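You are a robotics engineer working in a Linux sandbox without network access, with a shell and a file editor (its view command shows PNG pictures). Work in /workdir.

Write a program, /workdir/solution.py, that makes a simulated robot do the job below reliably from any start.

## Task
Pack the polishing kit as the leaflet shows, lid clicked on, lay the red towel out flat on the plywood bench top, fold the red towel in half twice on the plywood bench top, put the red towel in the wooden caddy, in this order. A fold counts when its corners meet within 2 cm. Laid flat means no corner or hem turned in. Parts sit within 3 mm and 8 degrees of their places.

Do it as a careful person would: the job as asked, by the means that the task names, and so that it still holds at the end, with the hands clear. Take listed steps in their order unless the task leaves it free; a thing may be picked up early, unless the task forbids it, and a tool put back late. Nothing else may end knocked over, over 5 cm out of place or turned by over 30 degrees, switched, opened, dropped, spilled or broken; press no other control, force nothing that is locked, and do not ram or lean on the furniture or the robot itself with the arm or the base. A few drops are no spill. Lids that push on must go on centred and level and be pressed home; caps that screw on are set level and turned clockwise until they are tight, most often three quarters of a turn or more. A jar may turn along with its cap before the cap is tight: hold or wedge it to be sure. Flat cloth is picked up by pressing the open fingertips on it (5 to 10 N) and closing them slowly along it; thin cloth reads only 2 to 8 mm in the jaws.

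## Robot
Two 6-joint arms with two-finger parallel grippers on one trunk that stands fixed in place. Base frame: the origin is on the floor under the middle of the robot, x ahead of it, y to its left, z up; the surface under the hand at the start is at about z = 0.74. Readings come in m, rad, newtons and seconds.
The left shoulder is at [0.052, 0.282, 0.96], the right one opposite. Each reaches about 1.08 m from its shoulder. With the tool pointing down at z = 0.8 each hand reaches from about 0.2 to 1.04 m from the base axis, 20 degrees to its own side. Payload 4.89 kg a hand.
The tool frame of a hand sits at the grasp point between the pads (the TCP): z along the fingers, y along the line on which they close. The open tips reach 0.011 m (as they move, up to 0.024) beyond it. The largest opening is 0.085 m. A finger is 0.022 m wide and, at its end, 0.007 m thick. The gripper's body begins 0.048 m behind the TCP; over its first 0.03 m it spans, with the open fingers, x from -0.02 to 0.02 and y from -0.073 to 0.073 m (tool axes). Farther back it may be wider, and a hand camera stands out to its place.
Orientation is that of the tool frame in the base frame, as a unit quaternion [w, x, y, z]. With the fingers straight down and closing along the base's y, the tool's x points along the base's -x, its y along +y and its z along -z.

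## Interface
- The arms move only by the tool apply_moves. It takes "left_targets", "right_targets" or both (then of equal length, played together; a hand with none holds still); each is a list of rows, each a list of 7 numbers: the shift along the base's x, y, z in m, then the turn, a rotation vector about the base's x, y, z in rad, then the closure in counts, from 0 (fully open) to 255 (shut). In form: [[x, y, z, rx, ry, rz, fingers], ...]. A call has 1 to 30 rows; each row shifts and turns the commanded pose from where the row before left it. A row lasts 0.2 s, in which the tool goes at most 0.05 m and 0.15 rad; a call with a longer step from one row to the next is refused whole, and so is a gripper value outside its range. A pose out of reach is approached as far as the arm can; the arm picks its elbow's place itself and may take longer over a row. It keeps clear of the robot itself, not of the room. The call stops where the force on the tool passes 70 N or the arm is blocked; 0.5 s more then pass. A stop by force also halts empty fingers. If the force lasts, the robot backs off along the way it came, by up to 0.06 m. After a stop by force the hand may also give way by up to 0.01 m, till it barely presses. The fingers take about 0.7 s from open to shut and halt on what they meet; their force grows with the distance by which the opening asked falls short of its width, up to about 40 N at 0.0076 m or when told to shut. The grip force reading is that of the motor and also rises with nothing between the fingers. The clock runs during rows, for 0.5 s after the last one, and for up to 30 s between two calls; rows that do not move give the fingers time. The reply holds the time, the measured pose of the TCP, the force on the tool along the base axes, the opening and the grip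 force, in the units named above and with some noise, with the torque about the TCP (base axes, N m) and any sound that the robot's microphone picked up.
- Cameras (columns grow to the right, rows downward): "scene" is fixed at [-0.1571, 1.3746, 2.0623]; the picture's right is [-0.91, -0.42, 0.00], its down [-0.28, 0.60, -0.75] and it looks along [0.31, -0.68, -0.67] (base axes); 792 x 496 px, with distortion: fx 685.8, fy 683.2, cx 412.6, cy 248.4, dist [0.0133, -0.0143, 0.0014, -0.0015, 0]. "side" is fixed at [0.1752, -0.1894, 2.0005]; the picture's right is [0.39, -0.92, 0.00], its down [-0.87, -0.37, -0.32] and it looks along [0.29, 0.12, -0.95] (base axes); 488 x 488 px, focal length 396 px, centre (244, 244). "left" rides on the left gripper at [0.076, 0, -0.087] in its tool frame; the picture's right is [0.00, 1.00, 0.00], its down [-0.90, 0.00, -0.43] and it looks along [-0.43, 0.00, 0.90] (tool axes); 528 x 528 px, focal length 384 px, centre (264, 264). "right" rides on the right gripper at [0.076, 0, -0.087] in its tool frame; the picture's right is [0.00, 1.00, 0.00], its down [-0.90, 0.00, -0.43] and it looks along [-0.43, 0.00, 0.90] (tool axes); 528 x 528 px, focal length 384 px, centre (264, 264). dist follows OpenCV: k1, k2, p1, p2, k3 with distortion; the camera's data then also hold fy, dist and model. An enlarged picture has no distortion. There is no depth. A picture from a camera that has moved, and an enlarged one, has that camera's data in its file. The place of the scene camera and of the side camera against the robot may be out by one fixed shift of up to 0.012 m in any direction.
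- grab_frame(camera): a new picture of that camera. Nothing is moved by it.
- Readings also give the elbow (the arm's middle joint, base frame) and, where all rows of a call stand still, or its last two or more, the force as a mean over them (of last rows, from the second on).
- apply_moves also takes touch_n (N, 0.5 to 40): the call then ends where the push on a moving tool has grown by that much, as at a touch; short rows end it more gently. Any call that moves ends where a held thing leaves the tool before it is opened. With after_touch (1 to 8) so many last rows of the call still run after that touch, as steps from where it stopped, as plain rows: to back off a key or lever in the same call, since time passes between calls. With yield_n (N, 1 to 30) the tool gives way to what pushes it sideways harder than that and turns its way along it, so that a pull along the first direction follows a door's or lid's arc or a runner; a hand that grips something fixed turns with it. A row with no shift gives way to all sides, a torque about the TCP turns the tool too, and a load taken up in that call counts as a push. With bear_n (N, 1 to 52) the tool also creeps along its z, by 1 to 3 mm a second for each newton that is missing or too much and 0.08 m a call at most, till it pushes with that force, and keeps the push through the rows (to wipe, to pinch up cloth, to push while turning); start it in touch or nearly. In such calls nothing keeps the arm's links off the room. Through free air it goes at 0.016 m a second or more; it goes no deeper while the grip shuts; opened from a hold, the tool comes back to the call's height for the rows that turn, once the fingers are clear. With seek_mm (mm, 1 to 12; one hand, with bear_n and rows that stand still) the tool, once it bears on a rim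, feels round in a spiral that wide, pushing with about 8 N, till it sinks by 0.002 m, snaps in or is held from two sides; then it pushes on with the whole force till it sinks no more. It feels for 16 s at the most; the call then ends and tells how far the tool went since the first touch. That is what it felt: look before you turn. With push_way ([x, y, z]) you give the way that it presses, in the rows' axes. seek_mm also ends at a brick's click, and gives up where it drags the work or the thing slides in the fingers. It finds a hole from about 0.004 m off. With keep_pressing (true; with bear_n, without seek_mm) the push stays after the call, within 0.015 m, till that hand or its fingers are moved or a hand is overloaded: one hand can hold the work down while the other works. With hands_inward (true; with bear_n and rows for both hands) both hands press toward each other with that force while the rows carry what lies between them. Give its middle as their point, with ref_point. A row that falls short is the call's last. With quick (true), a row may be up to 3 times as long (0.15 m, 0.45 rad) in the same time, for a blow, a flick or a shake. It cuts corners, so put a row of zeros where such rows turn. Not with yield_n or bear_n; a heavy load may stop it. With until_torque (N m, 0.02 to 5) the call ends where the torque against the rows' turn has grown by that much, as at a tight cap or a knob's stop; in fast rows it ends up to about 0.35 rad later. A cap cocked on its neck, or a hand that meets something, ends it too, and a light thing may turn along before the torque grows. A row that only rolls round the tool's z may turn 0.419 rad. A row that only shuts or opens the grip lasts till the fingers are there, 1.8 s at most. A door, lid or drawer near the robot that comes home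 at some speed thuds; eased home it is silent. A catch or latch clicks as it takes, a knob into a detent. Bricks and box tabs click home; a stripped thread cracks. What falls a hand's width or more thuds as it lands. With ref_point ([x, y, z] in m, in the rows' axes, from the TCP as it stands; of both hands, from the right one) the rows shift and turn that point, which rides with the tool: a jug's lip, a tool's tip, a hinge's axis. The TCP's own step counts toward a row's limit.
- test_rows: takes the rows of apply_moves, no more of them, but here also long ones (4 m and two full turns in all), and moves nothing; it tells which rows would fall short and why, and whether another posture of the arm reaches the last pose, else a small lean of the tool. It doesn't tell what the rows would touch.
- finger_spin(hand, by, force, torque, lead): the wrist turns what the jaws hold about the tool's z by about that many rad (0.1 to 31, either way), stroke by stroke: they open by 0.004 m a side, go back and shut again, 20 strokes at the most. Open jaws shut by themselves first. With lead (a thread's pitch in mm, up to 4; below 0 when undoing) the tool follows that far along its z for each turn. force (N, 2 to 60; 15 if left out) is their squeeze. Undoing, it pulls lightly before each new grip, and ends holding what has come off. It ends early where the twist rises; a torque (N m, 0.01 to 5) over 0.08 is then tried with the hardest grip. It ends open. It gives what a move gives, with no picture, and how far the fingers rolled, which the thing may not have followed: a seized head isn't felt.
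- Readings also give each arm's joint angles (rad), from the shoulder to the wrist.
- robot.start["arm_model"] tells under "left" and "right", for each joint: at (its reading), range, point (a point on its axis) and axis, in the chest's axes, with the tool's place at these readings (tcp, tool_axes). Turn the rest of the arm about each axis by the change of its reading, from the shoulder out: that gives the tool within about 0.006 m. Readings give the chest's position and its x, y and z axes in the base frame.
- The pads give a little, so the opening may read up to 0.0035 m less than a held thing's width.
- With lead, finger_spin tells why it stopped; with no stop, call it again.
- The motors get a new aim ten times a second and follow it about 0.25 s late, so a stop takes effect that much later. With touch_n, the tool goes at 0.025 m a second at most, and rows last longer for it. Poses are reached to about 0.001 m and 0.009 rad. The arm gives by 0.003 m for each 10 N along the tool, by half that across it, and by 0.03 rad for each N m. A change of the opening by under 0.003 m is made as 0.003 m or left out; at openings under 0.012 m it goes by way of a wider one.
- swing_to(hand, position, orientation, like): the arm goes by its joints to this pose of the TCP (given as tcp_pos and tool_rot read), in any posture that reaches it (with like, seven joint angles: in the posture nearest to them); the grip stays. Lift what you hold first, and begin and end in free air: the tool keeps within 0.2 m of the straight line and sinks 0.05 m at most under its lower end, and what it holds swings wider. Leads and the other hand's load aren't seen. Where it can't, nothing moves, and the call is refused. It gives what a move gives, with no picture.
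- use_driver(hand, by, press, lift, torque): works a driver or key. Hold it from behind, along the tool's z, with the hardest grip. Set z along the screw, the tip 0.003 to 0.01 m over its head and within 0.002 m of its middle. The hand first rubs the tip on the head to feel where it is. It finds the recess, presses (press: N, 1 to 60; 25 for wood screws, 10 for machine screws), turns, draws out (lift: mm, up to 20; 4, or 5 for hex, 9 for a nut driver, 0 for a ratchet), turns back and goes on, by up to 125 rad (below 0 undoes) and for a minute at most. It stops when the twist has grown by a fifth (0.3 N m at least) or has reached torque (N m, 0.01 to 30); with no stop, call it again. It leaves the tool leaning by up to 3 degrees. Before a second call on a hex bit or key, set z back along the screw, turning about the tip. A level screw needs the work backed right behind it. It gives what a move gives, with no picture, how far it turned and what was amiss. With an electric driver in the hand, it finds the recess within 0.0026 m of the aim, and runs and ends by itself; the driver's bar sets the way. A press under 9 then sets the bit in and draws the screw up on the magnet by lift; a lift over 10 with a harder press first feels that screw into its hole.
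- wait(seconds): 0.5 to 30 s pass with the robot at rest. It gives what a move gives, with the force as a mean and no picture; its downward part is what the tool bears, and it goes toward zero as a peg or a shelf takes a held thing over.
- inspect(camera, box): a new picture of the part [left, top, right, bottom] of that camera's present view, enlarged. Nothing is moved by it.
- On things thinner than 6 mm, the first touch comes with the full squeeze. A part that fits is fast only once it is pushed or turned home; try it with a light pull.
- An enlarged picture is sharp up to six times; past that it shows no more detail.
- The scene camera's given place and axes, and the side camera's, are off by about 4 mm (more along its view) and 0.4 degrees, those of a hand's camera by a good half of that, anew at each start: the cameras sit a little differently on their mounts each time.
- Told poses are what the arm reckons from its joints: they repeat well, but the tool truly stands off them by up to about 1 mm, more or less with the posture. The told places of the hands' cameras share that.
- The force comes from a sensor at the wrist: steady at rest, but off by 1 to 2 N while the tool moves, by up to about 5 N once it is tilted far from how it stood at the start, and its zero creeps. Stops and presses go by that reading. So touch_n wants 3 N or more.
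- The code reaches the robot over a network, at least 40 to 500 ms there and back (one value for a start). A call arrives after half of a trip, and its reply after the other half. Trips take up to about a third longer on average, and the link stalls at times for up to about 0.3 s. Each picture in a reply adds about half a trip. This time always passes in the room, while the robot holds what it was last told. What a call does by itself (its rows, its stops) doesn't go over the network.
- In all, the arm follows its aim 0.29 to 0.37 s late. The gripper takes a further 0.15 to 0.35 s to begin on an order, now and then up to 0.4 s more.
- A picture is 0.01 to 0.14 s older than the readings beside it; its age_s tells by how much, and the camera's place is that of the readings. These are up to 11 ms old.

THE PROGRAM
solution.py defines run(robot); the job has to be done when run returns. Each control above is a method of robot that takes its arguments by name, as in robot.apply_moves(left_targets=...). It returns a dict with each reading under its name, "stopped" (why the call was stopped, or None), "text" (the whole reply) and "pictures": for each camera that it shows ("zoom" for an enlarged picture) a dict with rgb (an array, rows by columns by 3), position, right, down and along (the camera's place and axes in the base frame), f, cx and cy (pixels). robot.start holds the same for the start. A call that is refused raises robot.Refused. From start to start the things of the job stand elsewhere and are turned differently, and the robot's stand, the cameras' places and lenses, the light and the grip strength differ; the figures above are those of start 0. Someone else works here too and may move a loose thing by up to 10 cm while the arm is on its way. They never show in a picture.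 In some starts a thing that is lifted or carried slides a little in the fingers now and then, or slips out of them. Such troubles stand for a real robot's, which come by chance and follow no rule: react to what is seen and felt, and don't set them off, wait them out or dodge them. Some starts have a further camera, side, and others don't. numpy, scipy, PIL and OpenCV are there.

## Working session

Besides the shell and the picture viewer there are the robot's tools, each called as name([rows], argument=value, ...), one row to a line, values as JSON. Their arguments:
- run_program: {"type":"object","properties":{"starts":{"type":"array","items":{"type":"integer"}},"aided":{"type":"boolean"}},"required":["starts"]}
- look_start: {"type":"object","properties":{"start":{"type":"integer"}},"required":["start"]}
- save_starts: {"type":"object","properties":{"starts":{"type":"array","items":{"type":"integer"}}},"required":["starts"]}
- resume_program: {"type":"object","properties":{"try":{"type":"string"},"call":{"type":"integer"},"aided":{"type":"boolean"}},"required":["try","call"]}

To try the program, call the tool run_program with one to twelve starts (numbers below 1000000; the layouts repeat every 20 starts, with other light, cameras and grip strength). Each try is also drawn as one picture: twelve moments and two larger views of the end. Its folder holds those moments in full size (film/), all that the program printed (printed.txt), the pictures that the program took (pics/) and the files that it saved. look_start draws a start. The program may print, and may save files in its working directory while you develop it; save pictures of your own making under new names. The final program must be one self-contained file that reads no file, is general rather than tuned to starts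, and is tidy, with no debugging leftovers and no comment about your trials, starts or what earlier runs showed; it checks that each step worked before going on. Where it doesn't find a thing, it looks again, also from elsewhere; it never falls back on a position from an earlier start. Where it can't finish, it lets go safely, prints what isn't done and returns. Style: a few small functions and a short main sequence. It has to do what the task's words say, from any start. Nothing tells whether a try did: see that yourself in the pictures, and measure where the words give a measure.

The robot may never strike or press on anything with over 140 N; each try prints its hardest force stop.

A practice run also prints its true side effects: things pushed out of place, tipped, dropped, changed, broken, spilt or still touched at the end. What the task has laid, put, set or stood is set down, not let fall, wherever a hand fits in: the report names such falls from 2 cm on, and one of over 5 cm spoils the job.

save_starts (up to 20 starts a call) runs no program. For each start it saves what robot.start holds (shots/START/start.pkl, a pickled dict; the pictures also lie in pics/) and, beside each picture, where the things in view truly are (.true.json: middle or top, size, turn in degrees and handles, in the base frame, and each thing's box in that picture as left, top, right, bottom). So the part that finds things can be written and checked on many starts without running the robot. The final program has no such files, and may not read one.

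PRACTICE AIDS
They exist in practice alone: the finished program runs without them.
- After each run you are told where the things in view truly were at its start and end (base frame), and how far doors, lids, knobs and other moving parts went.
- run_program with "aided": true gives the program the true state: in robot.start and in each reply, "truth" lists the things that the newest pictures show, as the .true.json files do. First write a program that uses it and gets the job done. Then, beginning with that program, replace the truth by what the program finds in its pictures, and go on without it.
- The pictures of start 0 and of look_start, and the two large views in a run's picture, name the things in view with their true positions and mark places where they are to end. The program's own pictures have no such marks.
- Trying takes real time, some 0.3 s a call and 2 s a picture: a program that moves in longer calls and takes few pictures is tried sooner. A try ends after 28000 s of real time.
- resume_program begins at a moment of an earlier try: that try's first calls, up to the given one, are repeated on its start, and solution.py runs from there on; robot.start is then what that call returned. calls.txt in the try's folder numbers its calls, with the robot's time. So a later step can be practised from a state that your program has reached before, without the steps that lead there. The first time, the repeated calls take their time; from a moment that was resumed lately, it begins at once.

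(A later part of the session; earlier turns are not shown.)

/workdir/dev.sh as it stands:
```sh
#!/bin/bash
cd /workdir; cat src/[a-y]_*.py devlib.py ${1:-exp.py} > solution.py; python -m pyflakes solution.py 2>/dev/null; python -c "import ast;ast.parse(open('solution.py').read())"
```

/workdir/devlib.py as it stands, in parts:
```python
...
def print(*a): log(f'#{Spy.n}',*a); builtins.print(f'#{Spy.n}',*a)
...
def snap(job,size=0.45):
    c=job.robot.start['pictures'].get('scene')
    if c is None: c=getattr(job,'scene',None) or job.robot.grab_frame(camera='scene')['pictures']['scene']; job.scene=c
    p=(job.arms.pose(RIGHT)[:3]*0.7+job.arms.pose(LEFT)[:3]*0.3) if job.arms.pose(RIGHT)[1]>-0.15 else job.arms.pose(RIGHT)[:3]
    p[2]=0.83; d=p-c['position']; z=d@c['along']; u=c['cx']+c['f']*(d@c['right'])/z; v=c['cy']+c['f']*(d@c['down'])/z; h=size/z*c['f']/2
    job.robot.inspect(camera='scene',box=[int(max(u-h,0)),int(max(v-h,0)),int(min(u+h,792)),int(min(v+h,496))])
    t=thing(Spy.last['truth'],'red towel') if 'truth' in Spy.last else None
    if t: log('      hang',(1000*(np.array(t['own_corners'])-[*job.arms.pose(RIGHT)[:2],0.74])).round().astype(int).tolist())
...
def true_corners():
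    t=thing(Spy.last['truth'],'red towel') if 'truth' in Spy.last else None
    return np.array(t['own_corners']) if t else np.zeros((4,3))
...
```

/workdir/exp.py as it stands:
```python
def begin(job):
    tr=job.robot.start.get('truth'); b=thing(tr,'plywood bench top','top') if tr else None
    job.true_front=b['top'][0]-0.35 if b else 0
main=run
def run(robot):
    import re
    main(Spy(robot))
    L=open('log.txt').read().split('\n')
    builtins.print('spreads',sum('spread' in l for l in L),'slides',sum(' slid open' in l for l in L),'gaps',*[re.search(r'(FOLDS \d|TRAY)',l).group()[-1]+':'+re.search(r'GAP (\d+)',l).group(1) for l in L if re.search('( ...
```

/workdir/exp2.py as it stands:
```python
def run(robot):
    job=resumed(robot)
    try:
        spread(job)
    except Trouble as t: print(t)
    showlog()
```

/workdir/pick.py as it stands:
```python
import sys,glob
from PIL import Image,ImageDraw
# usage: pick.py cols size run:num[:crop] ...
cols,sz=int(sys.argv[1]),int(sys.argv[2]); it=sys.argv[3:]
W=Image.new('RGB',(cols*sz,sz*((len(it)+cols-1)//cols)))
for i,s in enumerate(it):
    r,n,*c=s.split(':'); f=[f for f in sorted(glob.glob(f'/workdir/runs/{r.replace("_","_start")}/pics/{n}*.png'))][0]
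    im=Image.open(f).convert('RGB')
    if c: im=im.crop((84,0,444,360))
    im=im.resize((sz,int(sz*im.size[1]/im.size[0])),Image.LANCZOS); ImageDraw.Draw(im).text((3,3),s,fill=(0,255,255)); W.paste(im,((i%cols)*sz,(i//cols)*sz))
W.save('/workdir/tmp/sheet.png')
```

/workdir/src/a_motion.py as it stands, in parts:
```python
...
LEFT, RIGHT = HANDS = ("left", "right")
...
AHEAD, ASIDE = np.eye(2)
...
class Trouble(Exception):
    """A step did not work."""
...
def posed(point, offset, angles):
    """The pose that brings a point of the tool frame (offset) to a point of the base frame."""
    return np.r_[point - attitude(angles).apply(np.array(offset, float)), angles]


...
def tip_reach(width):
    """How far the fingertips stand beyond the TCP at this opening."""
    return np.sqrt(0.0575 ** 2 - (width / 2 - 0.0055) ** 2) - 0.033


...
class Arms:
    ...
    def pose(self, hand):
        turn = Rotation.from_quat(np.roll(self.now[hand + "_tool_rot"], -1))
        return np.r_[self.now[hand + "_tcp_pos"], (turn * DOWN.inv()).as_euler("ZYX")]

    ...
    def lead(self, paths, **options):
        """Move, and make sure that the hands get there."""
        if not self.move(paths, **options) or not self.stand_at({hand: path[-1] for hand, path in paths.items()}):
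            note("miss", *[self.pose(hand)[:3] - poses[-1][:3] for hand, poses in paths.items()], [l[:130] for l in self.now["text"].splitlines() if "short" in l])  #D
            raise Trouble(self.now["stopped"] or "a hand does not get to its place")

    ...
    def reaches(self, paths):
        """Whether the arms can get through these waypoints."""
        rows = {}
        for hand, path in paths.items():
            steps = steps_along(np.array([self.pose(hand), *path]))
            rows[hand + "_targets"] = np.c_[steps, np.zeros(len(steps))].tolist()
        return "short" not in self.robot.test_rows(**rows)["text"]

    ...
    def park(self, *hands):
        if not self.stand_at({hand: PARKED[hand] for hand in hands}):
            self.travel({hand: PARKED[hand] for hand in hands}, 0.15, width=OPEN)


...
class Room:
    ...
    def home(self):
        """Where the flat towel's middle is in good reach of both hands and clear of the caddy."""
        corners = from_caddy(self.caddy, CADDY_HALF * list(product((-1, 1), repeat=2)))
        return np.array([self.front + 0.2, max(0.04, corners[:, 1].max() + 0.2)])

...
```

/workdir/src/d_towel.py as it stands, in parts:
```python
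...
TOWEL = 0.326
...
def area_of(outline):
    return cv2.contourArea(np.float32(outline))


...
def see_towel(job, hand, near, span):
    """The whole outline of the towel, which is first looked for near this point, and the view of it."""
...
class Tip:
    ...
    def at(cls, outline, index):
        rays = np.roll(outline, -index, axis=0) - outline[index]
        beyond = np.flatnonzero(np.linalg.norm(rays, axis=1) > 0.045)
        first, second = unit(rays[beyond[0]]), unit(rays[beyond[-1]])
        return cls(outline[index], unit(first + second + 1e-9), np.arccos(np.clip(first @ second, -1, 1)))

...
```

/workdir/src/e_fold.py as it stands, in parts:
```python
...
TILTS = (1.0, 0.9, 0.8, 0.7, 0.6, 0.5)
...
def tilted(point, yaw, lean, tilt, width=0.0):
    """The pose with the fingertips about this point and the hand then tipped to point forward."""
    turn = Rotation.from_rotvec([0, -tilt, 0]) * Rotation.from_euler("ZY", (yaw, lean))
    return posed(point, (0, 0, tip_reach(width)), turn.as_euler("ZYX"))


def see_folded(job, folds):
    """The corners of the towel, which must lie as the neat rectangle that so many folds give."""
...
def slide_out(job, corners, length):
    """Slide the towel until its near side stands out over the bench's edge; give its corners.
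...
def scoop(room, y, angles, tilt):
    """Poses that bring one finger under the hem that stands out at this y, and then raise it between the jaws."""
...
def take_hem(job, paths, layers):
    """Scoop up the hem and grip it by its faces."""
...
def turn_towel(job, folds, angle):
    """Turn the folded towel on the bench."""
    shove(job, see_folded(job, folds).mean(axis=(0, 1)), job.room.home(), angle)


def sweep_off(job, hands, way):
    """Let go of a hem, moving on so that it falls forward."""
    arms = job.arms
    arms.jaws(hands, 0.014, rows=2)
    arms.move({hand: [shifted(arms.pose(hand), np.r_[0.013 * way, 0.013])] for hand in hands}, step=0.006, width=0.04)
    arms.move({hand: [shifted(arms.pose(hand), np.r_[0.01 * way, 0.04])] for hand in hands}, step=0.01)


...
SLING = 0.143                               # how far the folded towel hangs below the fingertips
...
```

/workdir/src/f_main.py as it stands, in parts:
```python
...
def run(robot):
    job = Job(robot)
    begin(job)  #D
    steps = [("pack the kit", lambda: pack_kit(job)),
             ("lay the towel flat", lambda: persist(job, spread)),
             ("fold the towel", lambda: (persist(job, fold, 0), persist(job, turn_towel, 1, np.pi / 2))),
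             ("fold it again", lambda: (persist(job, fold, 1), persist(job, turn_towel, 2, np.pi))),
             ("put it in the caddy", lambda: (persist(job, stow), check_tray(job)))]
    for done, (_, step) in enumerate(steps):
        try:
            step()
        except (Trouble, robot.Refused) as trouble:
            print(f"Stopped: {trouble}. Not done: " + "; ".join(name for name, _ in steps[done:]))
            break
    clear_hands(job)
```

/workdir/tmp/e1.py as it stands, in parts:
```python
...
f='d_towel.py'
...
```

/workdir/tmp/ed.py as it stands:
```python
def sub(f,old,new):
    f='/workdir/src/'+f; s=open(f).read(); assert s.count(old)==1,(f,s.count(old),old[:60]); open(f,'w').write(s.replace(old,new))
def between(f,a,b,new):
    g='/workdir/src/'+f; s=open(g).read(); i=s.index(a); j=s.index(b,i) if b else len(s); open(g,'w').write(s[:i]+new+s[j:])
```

```bash
cd /workdir; cat > exp_stow.py <<'E'
real_stow=stow
def gapnow(job):
    job.robot.grab_frame(camera='scene'); c=true_corners(); return int(1000*max(np.linalg.norm(a[:2]-b[:2]) for a in c for b in c))
def cycle(job,off):
    arms, room = job.arms, job.room
    near,_=slide_out(job, see_folded(job, 2), TOWEL / 2 - 0.002); g0=gapnow(job); o=np.argsort(true_corners()[:,2])
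    angles=(-np.pi/2,0); spot=np.array([room.front-0.004, near[:,1].mean()-off])
    tilt = next((tilt for tilt in TILTS if arms.reaches({RIGHT: scoop(room, spot[1], angles, tilt)})), TILTS[-1])
    take_hem(job, {RIGHT: scoop(room, spot[1], angles, tilt)}, 4)
    arms.lead({RIGHT: [tilted(at(spot + ahead * AHEAD, height), *angles, tip) for ahead, height, tip in
                       [(0.005, 0.025, tilt), (0.08, 0.12, 0.2), (0.12, SLING + 0.03, 0), (0.12, SLING + 0.11, 0)]]}, step=0.015,rest=3)
    snap(job,0.35); d=((true_corners()-arms.pose(RIGHT)[:3])*1000).round().astype(int)[o]; job.robot.grab_frame(camera='right')
    mid=room.home()-off*ASIDE
    poses=[posed(at(mid+ahead*AHEAD,height),(0,0,tip_reach(0.0)),(*angles,0)) for ahead,height in [(-0.109, SLING + 0.04), (-0.094, SLING + 0.003), (-0.069, SLING - 0.008),(-0.044, SLING - 0.03), (0.016, 0.055), (0.056, 0.014)]]
    arms.lead({RIGHT:poses[:1]},step=0.02,rest=3); arms.lead({RIGHT:poses[1:]},step=0.012); sweep_off(job,[RIGHT],AHEAD); arms.park(RIGHT)
    builtins.print(int(off*1000),'x',*d[:,0],'y',*d[:,1],'z',*d[:,2],'gap',g0,gapnow(job))
    turn_towel(job,2,np.pi)
def stow(job):
    offs=[0.03,0.042,0.016]; k=int(job.room.front*1000)%3
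    for i in range(5): cycle(job,offs[(i+k)%3])
    real_stow(job)
E
cat exp.py >> exp_stow.py; ./dev.sh exp_stow.py
```

```text
(no output)
```

run_program(starts=[40,42,43,45], aided=true)

```text
start 40: the program ran to its end; ended at 670 s after 339 calls; force stops 0; side effects: none; picture: runs/066_start40/film.png
truly, at the start (base frame, m): wooden caddy middle [0.595, -0.324, 0.755], turned -96.0 degrees; wax tin middle [0.707, -0.134, 0.755], turned -45.0 degrees; round waxing brush middle [0.563, -0.15, 0.776], turned -95.0 degrees; phial of polish middle [0.395, -0.145, 0.776], turned -18.0 degrees; carnauba stick middle [0.437, -0.082, 0.765], turned 133.0 degrees; tin lid middle [0.604, -0.01, 0.745], turned 83.0 degrees; red towel middle [0.523, 0.196, 0.744], its own corners [[0.484, 0.167, 0.742], [0.386, 0.011, 0.741], [0.522, 0.238, 0.742], [0.672, 0.373, 0.741]], 68% lying open; plywood bench top top [0.69, 0.015, 0.74], turned -90.0 degrees; wooden caddy top [0.559, -0.32, 0.745], turned -96.0 degrees
truly, at the end (base frame, m): wooden caddy middle [0.597, -0.325, 0.755], turned -97.0 degrees; wax tin middle [0.717, -0.262, 0.767], turned -46.0 degrees; round waxing brush middle [0.71, -0.324, 0.788], turned -61.0 degrees; phial of polish middle [0.703, -0.379, 0.788], turned 61.0 degrees; carnauba stick middle [0.698, -0.426, 0.777], turned -148.0 degrees; tin lid middle [0.717, -0.262, 0.779], turned 83.0 degrees; red towel middle [0.529, 0.034, 0.748], its own corners [[0.605, 0.129, 0.742], [0.589, 0.128, 0.741], [0.438, 0.134, 0.745], [0.525, -0.005, 0.751]], 29% lying open; plywood bench top top [0.69, 0.015, 0.74], turned -90.0 degrees; wooden caddy top [0.56, -0.321, 0.745], turned -97.0 degrees
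16 x -21 -19 -5 21 y -62 -62 -64 -57 z -11 -9 1 2 gap 8 21
30 x -10 -63 -70 -41 y -18 -1 30 96 z -91 -56 -73 -209 gap 15 167
#332 Trying again: the towel does not lie neatly
#335 Trying again: the towel does not lie neatly
#338 Stopped: the towel does not lie neatly. Not done: put it in the caddy
spreads 4 slides 4 gaps 1:6 1:7 2:8 2:8 2:21 2:19 2:16 2:16 2:16

start 42: the program ran to its end; ended at 724 s after 356 calls; force stops 0; side effects: none; picture: runs/066_start42/film.png
truly, at the start (base frame, m): wooden caddy middle [0.619, -0.336, 0.755], turned 6.0 degrees; wax tin middle [0.819, 0.041, 0.755], turned 124.0 degrees; round waxing brush middle [0.794, -0.154, 0.776], turned 0.0 degrees; phial of polish middle [0.518, -0.114, 0.776], turned -86.0 degrees; carnauba stick middle [0.698, 0.013, 0.765], turned -165.0 degrees; tin lid middle [0.837, -0.061, 0.745], turned -80.0 degrees; red towel middle [0.689, 0.226, 0.744], its own corners [[0.65, 0.197, 0.742], [0.552, 0.041, 0.741], [0.688, 0.268, 0.742], [0.838, 0.403, 0.741]], 68% lying open; plywood bench top top [0.79, 0.015, 0.74], turned -90.0 degrees; wooden caddy top [0.623, -0.373, 0.745], turned 6.0 degrees; leaflet middle [1.008, -0.115, 0.873], turned -94.0 degrees
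truly, at the end (base frame, m): wooden caddy middle [0.619, -0.336, 0.755], turned 6.0 degrees; wax tin middle [0.532, -0.232, 0.767], turned 126.0 degrees; round waxing brush middle [0.593, -0.226, 0.788], turned -1.0 degrees; phial of polish middle [0.648, -0.22, 0.788], turned -82.0 degrees; carnauba stick middle [0.696, -0.215, 0.777], turned -166.0 degrees; tin lid middle [0.532, -0.232, 0.779], turned -92.0 degrees; red towel middle [0.624, 0.024, 0.749], its own corners [[0.698, 0.122, 0.741], [0.681, 0.118, 0.741], [0.543, 0.103, 0.742], [0.62, -0.01, 0.748]], 26% lying open; plywood bench top top [0.79, 0.015, 0.74], turned -90.0 degrees; wooden caddy top [0.623, -0.373, 0.745], turned 6.0 degrees
16 x -43 1 -42 10 y -47 -63 -48 -59 z -16 3 -14 3 gap 12 25
30 x -34 -67 -55 6 y -12 31 54 97 z -87 -57 -72 -200 gap 13 156
#349 Trying again: the towel does not lie neatly
#352 Trying again: the towel does not lie neatly
#355 Stopped: the towel does not lie neatly. Not done: put it in the caddy
spreads 5 slides 6 gaps 1:5 1:5 2:12 2:11 2:25 2:20 2:17 2:17 2:17

start 43: the program ran to its end; ended at 646 s after 284 calls; force stops 0; side effects: none; picture: runs/066_start43/film.png
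truly, at the start (base frame, m): wooden caddy middle [0.713, -0.333, 0.755], turned 12.0 degrees; wax tin middle [0.852, -0.061, 0.755], turned -25.0 degrees; round waxing brush middle [0.646, -0.088, 0.776], turned -176.0 degrees; phial of polish middle [0.817, 0.087, 0.776], turned -41.0 degrees; carnauba stick middle [0.542, -0.001, 0.765], turned 26.0 degrees; tin lid middle [0.728, -0.029, 0.745], turned 57.0 degrees; red towel middle [0.667, 0.217, 0.744], its own corners [[0.629, 0.185, 0.742], [0.538, 0.026, 0.741], [0.664, 0.259, 0.742], [0.807, 0.401, 0.741]], 68% lying open; plywood bench top top [0.84, 0.015, 0.74], turned -90.0 degrees; wooden caddy top [0.721, -0.369, 0.745], turned 12.0 degrees
truly, at the end (base frame, m): wooden caddy middle [0.713, -0.333, 0.755], turned 12.0 degrees; wax tin middle [0.615, -0.24, 0.767], turned -25.0 degrees; round waxing brush middle [0.677, -0.227, 0.788], turned -176.0 degrees; phial of polish middle [0.73, -0.215, 0.788], turned -31.0 degrees; carnauba stick middle [0.777, -0.205, 0.777], turned 25.0 degrees; tin lid middle [0.615, -0.24, 0.779], turned 56.0 degrees; red towel middle [0.691, 0.029, 0.754], its own corners [[0.787, -0.033, 0.742], [0.775, -0.031, 0.745], [0.768, -0.025, 0.746], [0.786, -0.028, 0.741]], 18% lying open; plywood bench top top [0.84, 0.015, 0.74], turned -90.0 degrees; wooden caddy top [0.721, -0.37, 0.745], turned 12.0 degrees
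42 x -3 -3 1 4 y -28 -36 -39 -34 z -9 -8 -3 -2 gap 12 20
#277 Trying again: the towel does not lie neatly
#280 Trying again: the towel does not lie neatly
#283 Stopped: the towel does not lie neatly. Not done: put it in the caddy
spreads 4 slides 3 gaps 1:10 1:10 2:12 2:12 2:20 2:20 2:20

start 45: the program ran to its end; ended at 754 s after 356 calls; force stops 0; side effects: none; picture: runs/066_start45/film.png
truly, at the start (base frame, m): wooden caddy middle [0.76, -0.482, 0.755], turned 88.0 degrees; wax tin middle [0.897, -0.293, 0.755], turned 105.0 degrees; round waxing brush middle [0.717, -0.243, 0.776], turned -179.0 degrees; phial of polish middle [0.826, -0.1, 0.776], turned -154.0 degrees; carnauba stick middle [0.705, -0.17, 0.765], turned -142.0 degrees; tin lid middle [0.851, -0.202, 0.745], turned -47.0 degrees; red towel middle [0.768, 0.096, 0.744], its own corners [[0.722, 0.077, 0.742], [0.589, -0.05, 0.741], [0.777, 0.136, 0.742], [0.955, 0.231, 0.741]], 68% lying open; plywood bench top top [0.89, -0.135, 0.74], turned -90.0 degrees; wooden caddy top [0.797, -0.483, 0.745], turned 88.0 degrees
truly, at the end (base frame, m): wooden caddy middle [0.76, -0.481, 0.755], turned 87.0 degrees; wax tin middle [0.645, -0.553, 0.767], turned 47.0 degrees; round waxing brush middle [0.648, -0.49, 0.788], turned 123.0 degrees; phial of polish middle [0.65, -0.435, 0.788], turned 126.0 degrees; carnauba stick middle [0.652, -0.387, 0.777], turned -44.0 degrees; tin lid middle [0.645, -0.553, 0.779], turned -22.0 degrees; red towel middle [0.747, 0.026, 0.749], its own corners [[0.838, -0.04, 0.742], [0.826, -0.034, 0.747], [0.818, -0.039, 0.748], [0.85, -0.034, 0.741]], 22% lying open; plywood bench top top [0.89, -0.135, 0.74], turned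 -90.0 degrees; wooden caddy top [0.797, -0.483, 0.745], turned 87.0 degrees
#19 Trying again: the wax tin is not where it was
#65 Trying again: the tin lid slipped out
#153 Trying again: the wax stick slipped out
#166 Trying again: the wax stick slipped out
30 x -7 1 -6 2 y -52 -51 -48 -52 z -14 -2 -10 -3 gap 8 32
#349 Trying again: the towel does not lie neatly
#352 Trying again: the towel does not lie neatly
#355 Stopped: the towel does not lie neatly. Not done: put it in the caddy
spreads 4 slides 3 gaps 1:4 1:4 2:9 2:8 2:32 2:32 2:32
```

```bash
cd /workdir; python - <<'E'
import glob,subprocess
it=[]
for s in (40,42,45,43):
    fs=sorted(glob.glob(f'runs/066_start{s}/pics/*.png')); n=[f.split('/')[-1] for f in fs]
    # hanging snaps: zoom followed by right
    k=[i for i in range(len(n)-2) if 'zoom' in n[i] and 'right' in n[i+1] and 'scene' in n[i+2]][0]
    nxt=[x for x in n[k+2:] if 'right' in x][0]
    it+=[f'066_{s}:{n[k][:-4]}',f'066_{s}:{n[k+1][:-4]}',f'066_{s}:{nxt[:-4]}:c']
print(it); subprocess.run(['python','pick.py','6','320',*it])
E
```

```text
['066_40:323_zoom', '066_40:324_right', '066_40:334_right:c', '066_42:334_zoom', '066_42:335_right', '066_42:345_right:c', '066_45:387_zoom', '066_45:388_right', '066_45:398_right:c', '066_43:310_zoom', '066_43:311_right', '066_43:321_right:c']
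```

View /workdir/tmp/sheet.png

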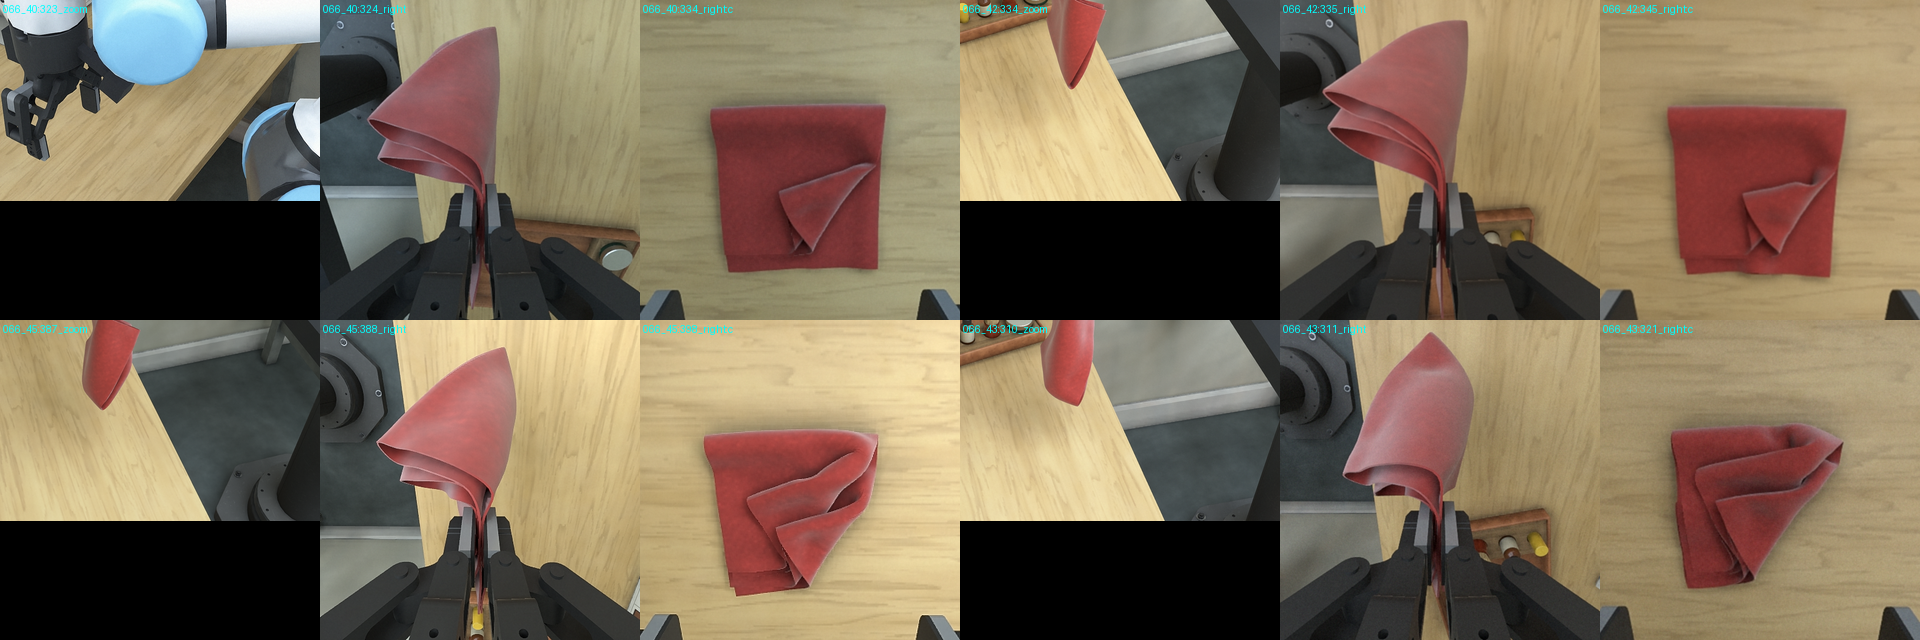

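```bash
cd /workdir; for r in runs/04[5-9]* runs/05[0-3]*; do [ -f $r/log.txt ] && grep -q "TRAY" $r/log.txt && { echo -n "${r:5} "; grep -E "^ +hang [01]" $r/log.txt | tail -1 | sed 's/far moved.*//; s/  */ /g' | tr '\n' ' '; grep -E "stow" $r/log.txt | tail -1 | cut -d' ' -f4- | sed 's/  */ /g'| tr '\n' ' '; grep -E "FOLDS 2" $r/log.txt | tail -1 | grep -o "GAP [0-9]*" | tr '\n' ' '; grep TRAY $r/log.txt | grep -o "box.*GAP [0-9]*"; }; done
```

```text
049_start22  hang 0.8 w 85.3 4.1 x [44 20 12 8] y [ -1 -56 -68 -67] z [244 278 271 269]  [-1. -0.09] [1.66 0.1 0. ] GAP 9 box 169x168 fill 0.944 area 0.253 GAP 8
049_start25  hang 1.0 w 85.3 4.1 x [-10 -1 -15 -16] y [-65 -58 -61 -57] z [277 280 268 262]  [ 1. -0.02] [ 1.55 -0. 0. ] GAP 13 box 173x172 fill 0.931 area 0.261 GAP 11
049_start26  hang 1.0 w 85.2 4.4 x [-10 19 -22 -25] y [-63 -60 -64 -61] z [277 279 271 267]  [-0.05 -1. ] [-52.4 -0. 0. ] GAP 6 box 171x170 fill 0.890 area 0.245 GAP 6
049_start27  hang 1.0 w 85.3 3.9 x [ -6 -12 -14 -13] y [-66 -64 -66 -62] z [276 277 268 275]  [-1. 0.] [-1.57 -0. 0. ] GAP 5 box 172x168 fill 0.937 area 0.256 GAP 8
049_start28  hang 1.0 w 85.3 4.0 x [ -2 7 -14 -15] y [-65 -64 -65 -63] z [275 275 272 265]  [ 0.24 -0.97] [ 0.24 -0. 0. ] GAP 4 box 170x166 fill 0.951 area 0.254 GAP 6
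049_start31  hang 0.8 w 84.9 3.9 x [ 2 1 -4 -2] y [-67 -64 -65 -58] z [277 273 263 272]  [ 0.86 -0.52] [1.03 0.2 0. ] GAP 8 box 172x166 fill 0.924 area 0.250 GAP 8
049_start34  hang 0.8 w 84.8 3.9 x [-15 -16 -31 -15] y [-56 -55 -58 -61] z [278 277 268 274]  [-0.89 0.46] [1.09 0.1 0. ] GAP 10 box 170x169 fill 0.942 area 0.255 GAP 13
049_start37  hang 0.9 w 85.3 4.1 x [26 28 12 8] y [-56 -56 -65 -64] z [273 273 265 258]  [-0.95 -0.3 ] [1.88 0.3 0. ] GAP 9 box 172x172 fill 0.948 area 0.265 GAP 8
049_start49  hang 1.0 w 85.3 4.5 x [26 32 25 10] y [-57 -53 -63 -62] z [277 276 270 269]  [-0.99 -0.14] [1.71 0.3 0. ] GAP 7 box 171x169 fill 0.947 area 0.259 GAP 6
049_start53  hang 1.0 w 85.2 4.0 x [ 6 8 -11 -12] y [-66 -63 -65 -62] z [275 279 269 265]  [-1. -0.03] [-1.54 -0. 0. ] GAP 8 box 169x167 fill 0.955 area 0.255 GAP 4
```

```bash
cd /workdir; python - <<'E'
s=open('exp_stow.py').read()
s=s.replace("snap(job,0.35); d=","job.robot.grab_frame(camera='scene'); d=")
s=s.replace("posed(at(mid+ahead*AHEAD,height)","posed(at(mid-(ahead+0.03)*AHEAD,height)").replace("sweep_off(job,[RIGHT],AHEAD); arms.park(RIGHT)","sweep_off(job,[RIGHT],-AHEAD)")
s=s.replace("""    builtins.print(int(off*1000),'x',*d[:,0],'y',*d[:,1],'z',*d[:,2],'gap',g0,gapnow(job))
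    turn_towel(job,2,np.pi)""","""    ol,_=see_towel(job,RIGHT,room.home()-0.02*AHEAD,0.22)
    builtins.print(int(off*1000),'x',*d[:,0],'gap',g0,gapnow(job),'a',int(1000*area_of(ol)/TOWEL**2))""")
s=s.replace("offs=[0.03,0.042,0.016]; k=int(job.room.front*1000)%3\n    for i in range(5): cycle(job,offs[(i+k)%3])","for off in [0.022,0.016,0.027,0.022,0.032]: cycle(job,off)")
s=s.replace("    real_stow(job)","    raise Trouble('end')").replace("def stow(job):","def stow(job):\n    if job.room.setbacks: raise Trouble('')")
open('exp_stow.py','w').write(s)
E
./dev.sh exp_stow.py
```

```text
(no output)
```

run_program(starts=[41,42,44,46], aided=true)

```text
start 41: the program ran to its end; ended at 797 s after 368 calls; force stops 0; side effects: none; picture: runs/067_start41/film.png
truly, at the start (base frame, m): wooden caddy middle [0.749, -0.358, 0.755], turned -2.0 degrees; wax tin middle [0.777, -0.127, 0.755], turned -88.0 degrees; round waxing brush middle [0.739, -0.043, 0.776], turned 24.0 degrees; phial of polish middle [0.561, -0.261, 0.776], turned -47.0 degrees; carnauba stick middle [0.521, -0.15, 0.765], turned 50.0 degrees; tin lid middle [0.668, -0.132, 0.745], turned -139.0 degrees; red towel middle [0.634, 0.195, 0.744], its own corners [[0.594, 0.167, 0.742], [0.493, 0.013, 0.741], [0.634, 0.237, 0.742], [0.787, 0.369, 0.741]], 68% lying open; plywood bench top top [0.79, -0.035, 0.74], turned -90.0 degrees; wooden caddy top [0.748, -0.395, 0.745], turned -2.0 degrees
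truly, at the end (base frame, m): wooden caddy middle [0.748, -0.357, 0.755], turned -1.0 degrees; wax tin middle [0.675, -0.244, 0.767], turned -64.0 degrees; round waxing brush middle [0.737, -0.245, 0.788], turned 25.0 degrees; phial of polish middle [0.792, -0.247, 0.788], turned -48.0 degrees; carnauba stick middle [0.84, -0.247, 0.777], turned 51.0 degrees; tin lid middle [0.675, -0.244, 0.779], turned -81.0 degrees; red towel middle [0.607, 0.027, 0.749], its own corners [[0.522, -0.026, 0.745], [0.516, -0.032, 0.742], [0.518, -0.034, 0.741], [0.536, -0.036, 0.745]], 22% lying open; plywood bench top top [0.79, -0.035, 0.74], turned -90.0 degrees; wooden caddy top [0.748, -0.394, 0.745], turned -1.0 degrees
22 x 1 6 11 14 gap 8 8 a 243
16 x -2 0 16 20 gap 7 13 a 238
27 x -5 0 2 8 gap 12 20 a 213
#367 Trying again: the towel does not lie neatly
#368 Trying again: 
#368 Stopped: . Not done: put it in the caddy
spreads 4 slides 7 gaps 1:7 1:8 2:8 2:7 2:8 2:13 2:20

start 42: the program ran to its end; ended at 851 s after 435 calls; force stops 0; side effects: none; picture: runs/067_start42/film.png
truly, at the start (base frame, m): wooden caddy middle [0.619, -0.336, 0.755], turned 6.0 degrees; wax tin middle [0.819, 0.041, 0.755], turned 124.0 degrees; round waxing brush middle [0.794, -0.154, 0.776], turned 0.0 degrees; phial of polish middle [0.518, -0.114, 0.776], turned -86.0 degrees; carnauba stick middle [0.698, 0.013, 0.765], turned -165.0 degrees; tin lid middle [0.837, -0.061, 0.745], turned -80.0 degrees; red towel middle [0.689, 0.226, 0.744], its own corners [[0.65, 0.197, 0.742], [0.552, 0.041, 0.741], [0.688, 0.268, 0.742], [0.838, 0.403, 0.741]], 68% lying open; plywood bench top top [0.79, 0.015, 0.74], turned -90.0 degrees; wooden caddy top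 [0.623, -0.373, 0.745], turned 6.0 degrees; leaflet middle [1.008, -0.115, 0.873], turned -94.0 degrees
truly, at the end (base frame, m): wooden caddy middle [0.619, -0.336, 0.755], turned 6.0 degrees; wax tin middle [0.531, -0.233, 0.767], turned 124.0 degrees; round waxing brush middle [0.593, -0.226, 0.788], turned 0.0 degrees; phial of polish middle [0.648, -0.22, 0.788], turned -86.0 degrees; carnauba stick middle [0.696, -0.215, 0.777], turned -166.0 degrees; tin lid middle [0.531, -0.233, 0.779], turned -84.0 degrees; red towel middle [0.606, 0.027, 0.747], its own corners [[0.515, -0.026, 0.744], [0.51, -0.036, 0.742], [0.511, -0.026, 0.741], [0.528, -0.029, 0.747]], 24% lying open; plywood bench top top [0.79, 0.015, 0.74], turned -90.0 degrees; wooden caddy top [0.623, -0.373, 0.745], turned 6.0 degrees
#40 Trying again: the tin lid is not where it was
22 x -7 3 0 7 gap 13 11 a 257
16 x -50 1 -50 16 gap 11 10 a 257
27 x -4 -12 8 9 gap 10 11 a 240
22 x -5 2 9 15 gap 10 13 a 246
32 x -9 -6 12 20 gap 10 19 a 237
#434 Trying again: end
#435 Trying again: 
#435 Stopped: . Not done: put it in the caddy
spreads 6 slides 7 gaps 1:8 1:8 2:15 2:14 2:11 2:10 2:11 2:13

start 44: the program ran to its end; ended at 608 s after 284 calls; force stops 0; side effects: none; picture: runs/067_start44/film.png
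truly, at the start (base frame, m): wooden caddy middle [0.716, -0.373, 0.755], turned -19.0 degrees; wax tin middle [0.83, 0.025, 0.755], turned 1.0 degrees; round waxing brush middle [0.836, -0.128, 0.776], turned 125.0 degrees; phial of polish middle [0.553, -0.058, 0.776], turned 73.0 degrees; carnauba stick middle [0.531, -0.13, 0.765], turned -7.0 degrees; tin lid middle [0.749, -0.127, 0.745], turned -69.0 degrees; red towel middle [0.682, 0.221, 0.744], its own corners [[0.639, 0.197, 0.742], [0.52, 0.057, 0.741], [0.687, 0.262, 0.742], [0.854, 0.375, 0.741]], 68% lying open; plywood bench top top [0.84, 0.015, 0.74], turned -90.0 degrees; wooden caddy top [0.704, -0.408, 0.745], turned -19.0 degrees
truly, at the end (base frame, m): wooden caddy middle [0.716, -0.373, 0.755], turned -19.0 degrees; wax tin middle [0.68, -0.242, 0.767], turned 1.0 degrees; round waxing brush middle [0.739, -0.263, 0.788], turned 125.0 degrees; phial of polish middle [0.791, -0.281, 0.788], turned 62.0 degrees; carnauba stick middle [0.837, -0.296, 0.777], turned -18.0 degrees; tin lid middle [0.68, -0.242, 0.779], turned -70.0 degrees; red towel middle [0.657, 0.028, 0.747], its own corners [[0.573, -0.038, 0.744], [0.571, -0.04, 0.743], [0.572, -0.033, 0.741], [0.578, -0.038, 0.747]], 23% lying open; plywood bench top top [0.84, 0.015, 0.74], turned -90.0 degrees; wooden caddy top [0.704, -0.408, 0.745], turned -19.0 degrees
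22 x -10 -7 17 27 gap 6 7 a 220
#283 Trying again: the towel does not lie neatly
#284 Trying again: 
#284 Stopped: . Not done: put it in the caddy
spreads 4 slides 5 gaps 1:5 1:5 2:6 2:6 2:7

start 46: the program ran to its end; ended at 881 s after 406 calls; force stops 0; side effects: none; picture: runs/067_start46/film.png
truly, at the start (base frame, m): wooden caddy middle [0.752, -0.422, 0.755], turned 88.0 degrees; wax tin middle [0.884, -0.216, 0.755], turned -97.0 degrees; round waxing brush middle [0.691, -0.214, 0.776], turned 116.0 degrees; phial of polish middle [0.752, -0.241, 0.776], turned -125.0 degrees; carnauba stick middle [0.701, -0.108, 0.765], turned 82.0 degrees; tin lid middle [0.851, -0.098, 0.745], turned 179.0 degrees; red towel middle [0.776, 0.108, 0.744], its own corners [[0.745, 0.07, 0.742], [0.684, -0.102, 0.745], [0.766, 0.148, 0.742], [0.882, 0.313, 0.741]], 68% lying open; plywood bench top top [0.89, -0.085, 0.74], turned -90.0 degrees; wooden caddy top [0.789, -0.424, 0.745], turned 88.0 degrees
truly, at the end (base frame, m): wooden caddy middle [0.752, -0.422, 0.755], turned 88.0 degrees; wax tin middle [0.638, -0.495, 0.767], turned -97.0 degrees; round waxing brush middle [0.64, -0.432, 0.788], turned -176.0 degrees; phial of polish middle [0.642, -0.377, 0.788], turned -52.0 degrees; carnauba stick middle [0.644, -0.329, 0.777], turned 162.0 degrees; tin lid middle [0.638, -0.495, 0.779], turned 179.0 degrees; red towel middle [0.702, 0.038, 0.747], its own corners [[0.62, -0.027, 0.744], [0.607, -0.023, 0.742], [0.61, -0.029, 0.741], [0.634, -0.032, 0.747]], 24% lying open; plywood bench top top [0.89, -0.085, 0.74], turned -90.0 degrees; wooden caddy top [0.789, -0.424, 0.745], turned 88.0 degrees
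#22 Trying again: the wax tin slipped out
22 x -7 -6 2 4 gap 9 8 a 251
16 x -6 -6 0 1 gap 9 14 a 248
27 x -4 -9 1 6 gap 12 21 a 239
22 x -17 -13 -9 11 gap 16 28 a 239
#405 Trying again: the towel does not lie neatly
#406 Trying again: 
#406 Stopped: . Not done: put it in the caddy
spreads 5 slides 9 gaps 1:7 1:7 2:10 2:9 2:8 2:14 2:21 2:28
```

```bash
cd /workdir; cat > tmp/cyc.py <<'E'
import glob,subprocess,sys
it=[]
for s in sys.argv[2:]:
    n=[f.split('/')[-1] for f in sorted(glob.glob(f'runs/{sys.argv[1]}_start{s}/pics/*.png'))]
    ks=[i for i in range(len(n)-3) if 'zoom' in n[i] and 'scene' in n[i+1] and 'right' in n[i+2] and 'right' in n[i+3]][:3]
    for k in ks: it+=[f'{sys.argv[1]}_{s}:{n[k+2][:-4]}:c',f'{sys.argv[1]}_{s}:{n[k+3][:-4]}:c']
subprocess.run(['python','pick.py','6','300',*it])
E
python tmp/cyc.py 067 41 42 46 44
```

```text
(no output)
```

View /workdir/tmp/sheet.png

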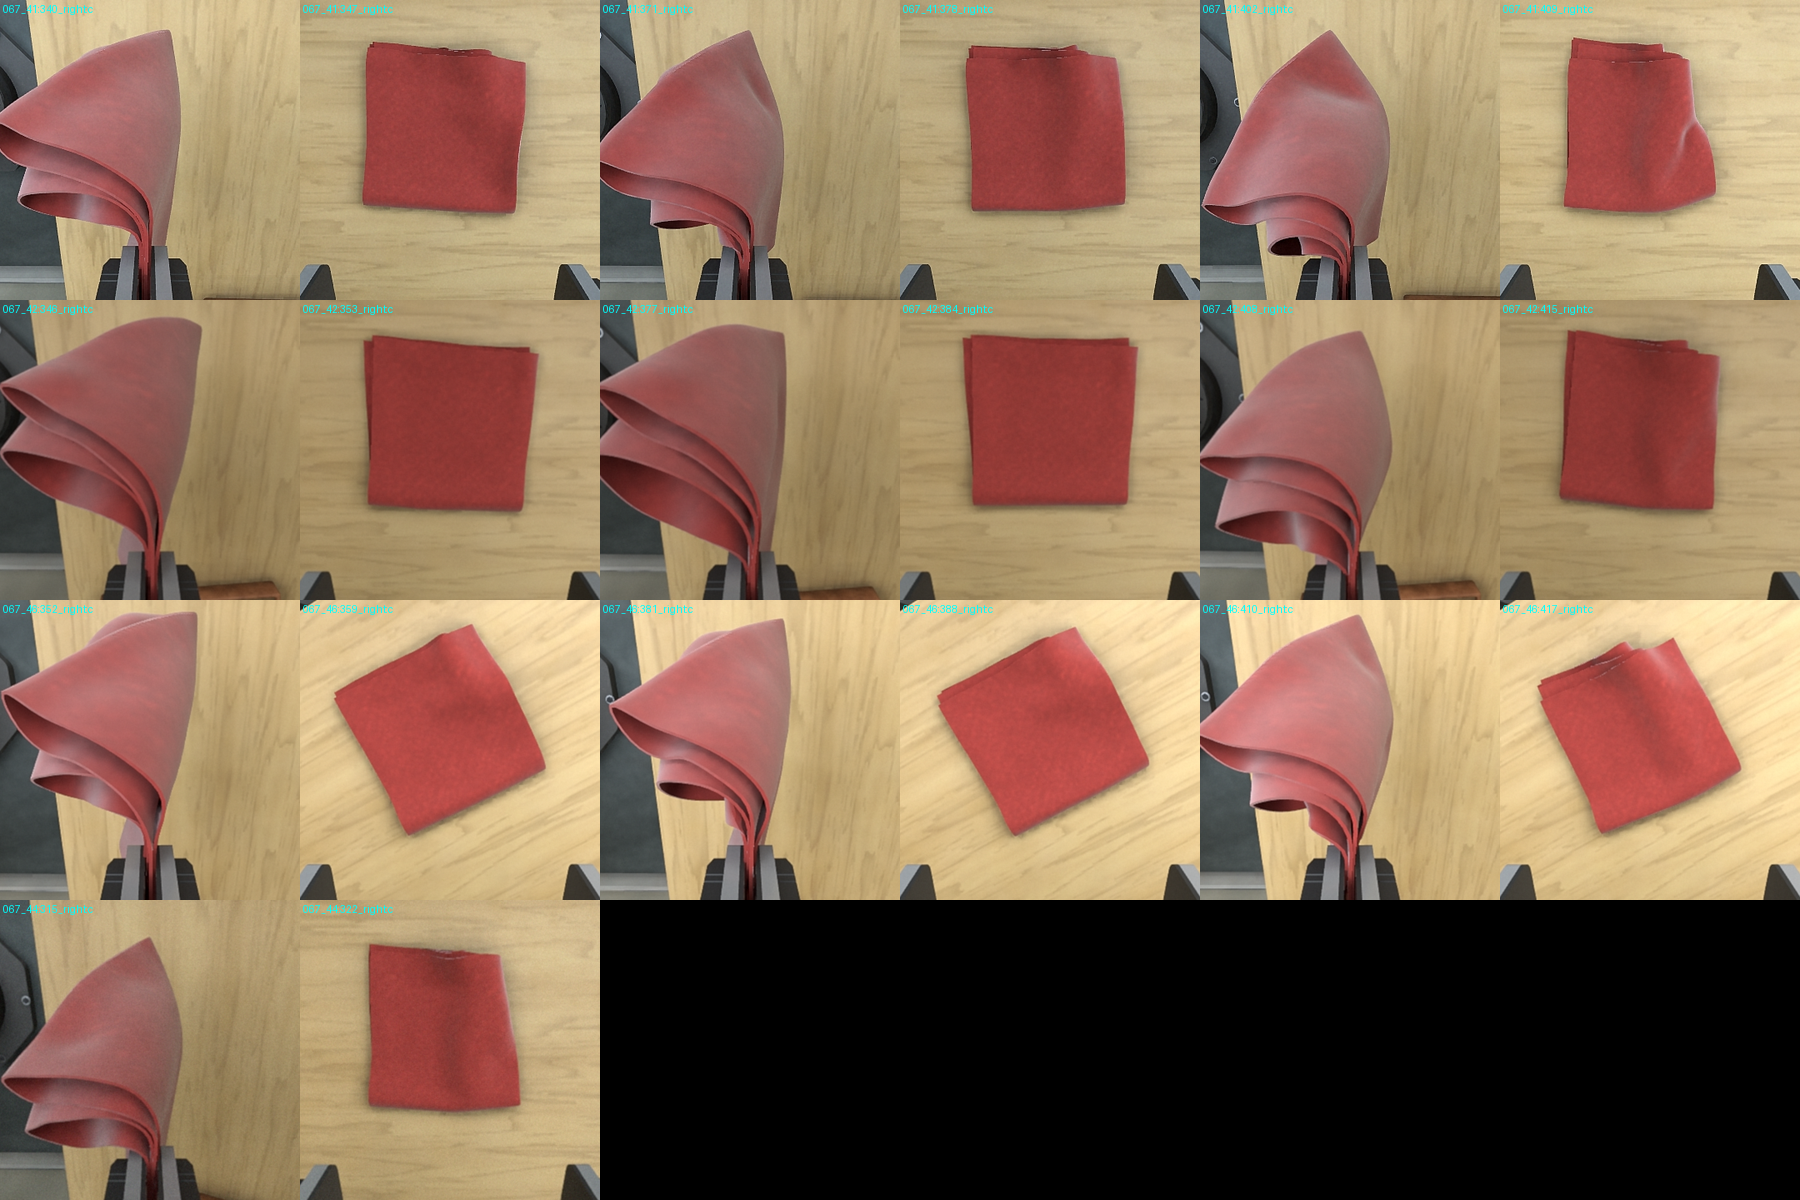

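```bash
cd /workdir
cd tmp; python - <<'E'
from ed import *
sub('f_main.py',"turn_towel, 1, np.pi / 2)","turn_towel, 1, -np.pi / 2)")
sub('f_main.py',"turn_towel, 2, np.pi)","turn_towel, 2, -np.pi / 2)")
E
cd ..; sed -i 's/\[0.022,0.016,0.027,0.022,0.032\]/[0.02,0.016,0.024,0.02,0.028]/' exp_stow.py; ./dev.sh exp_stow.py
```

```text
(no output)
```

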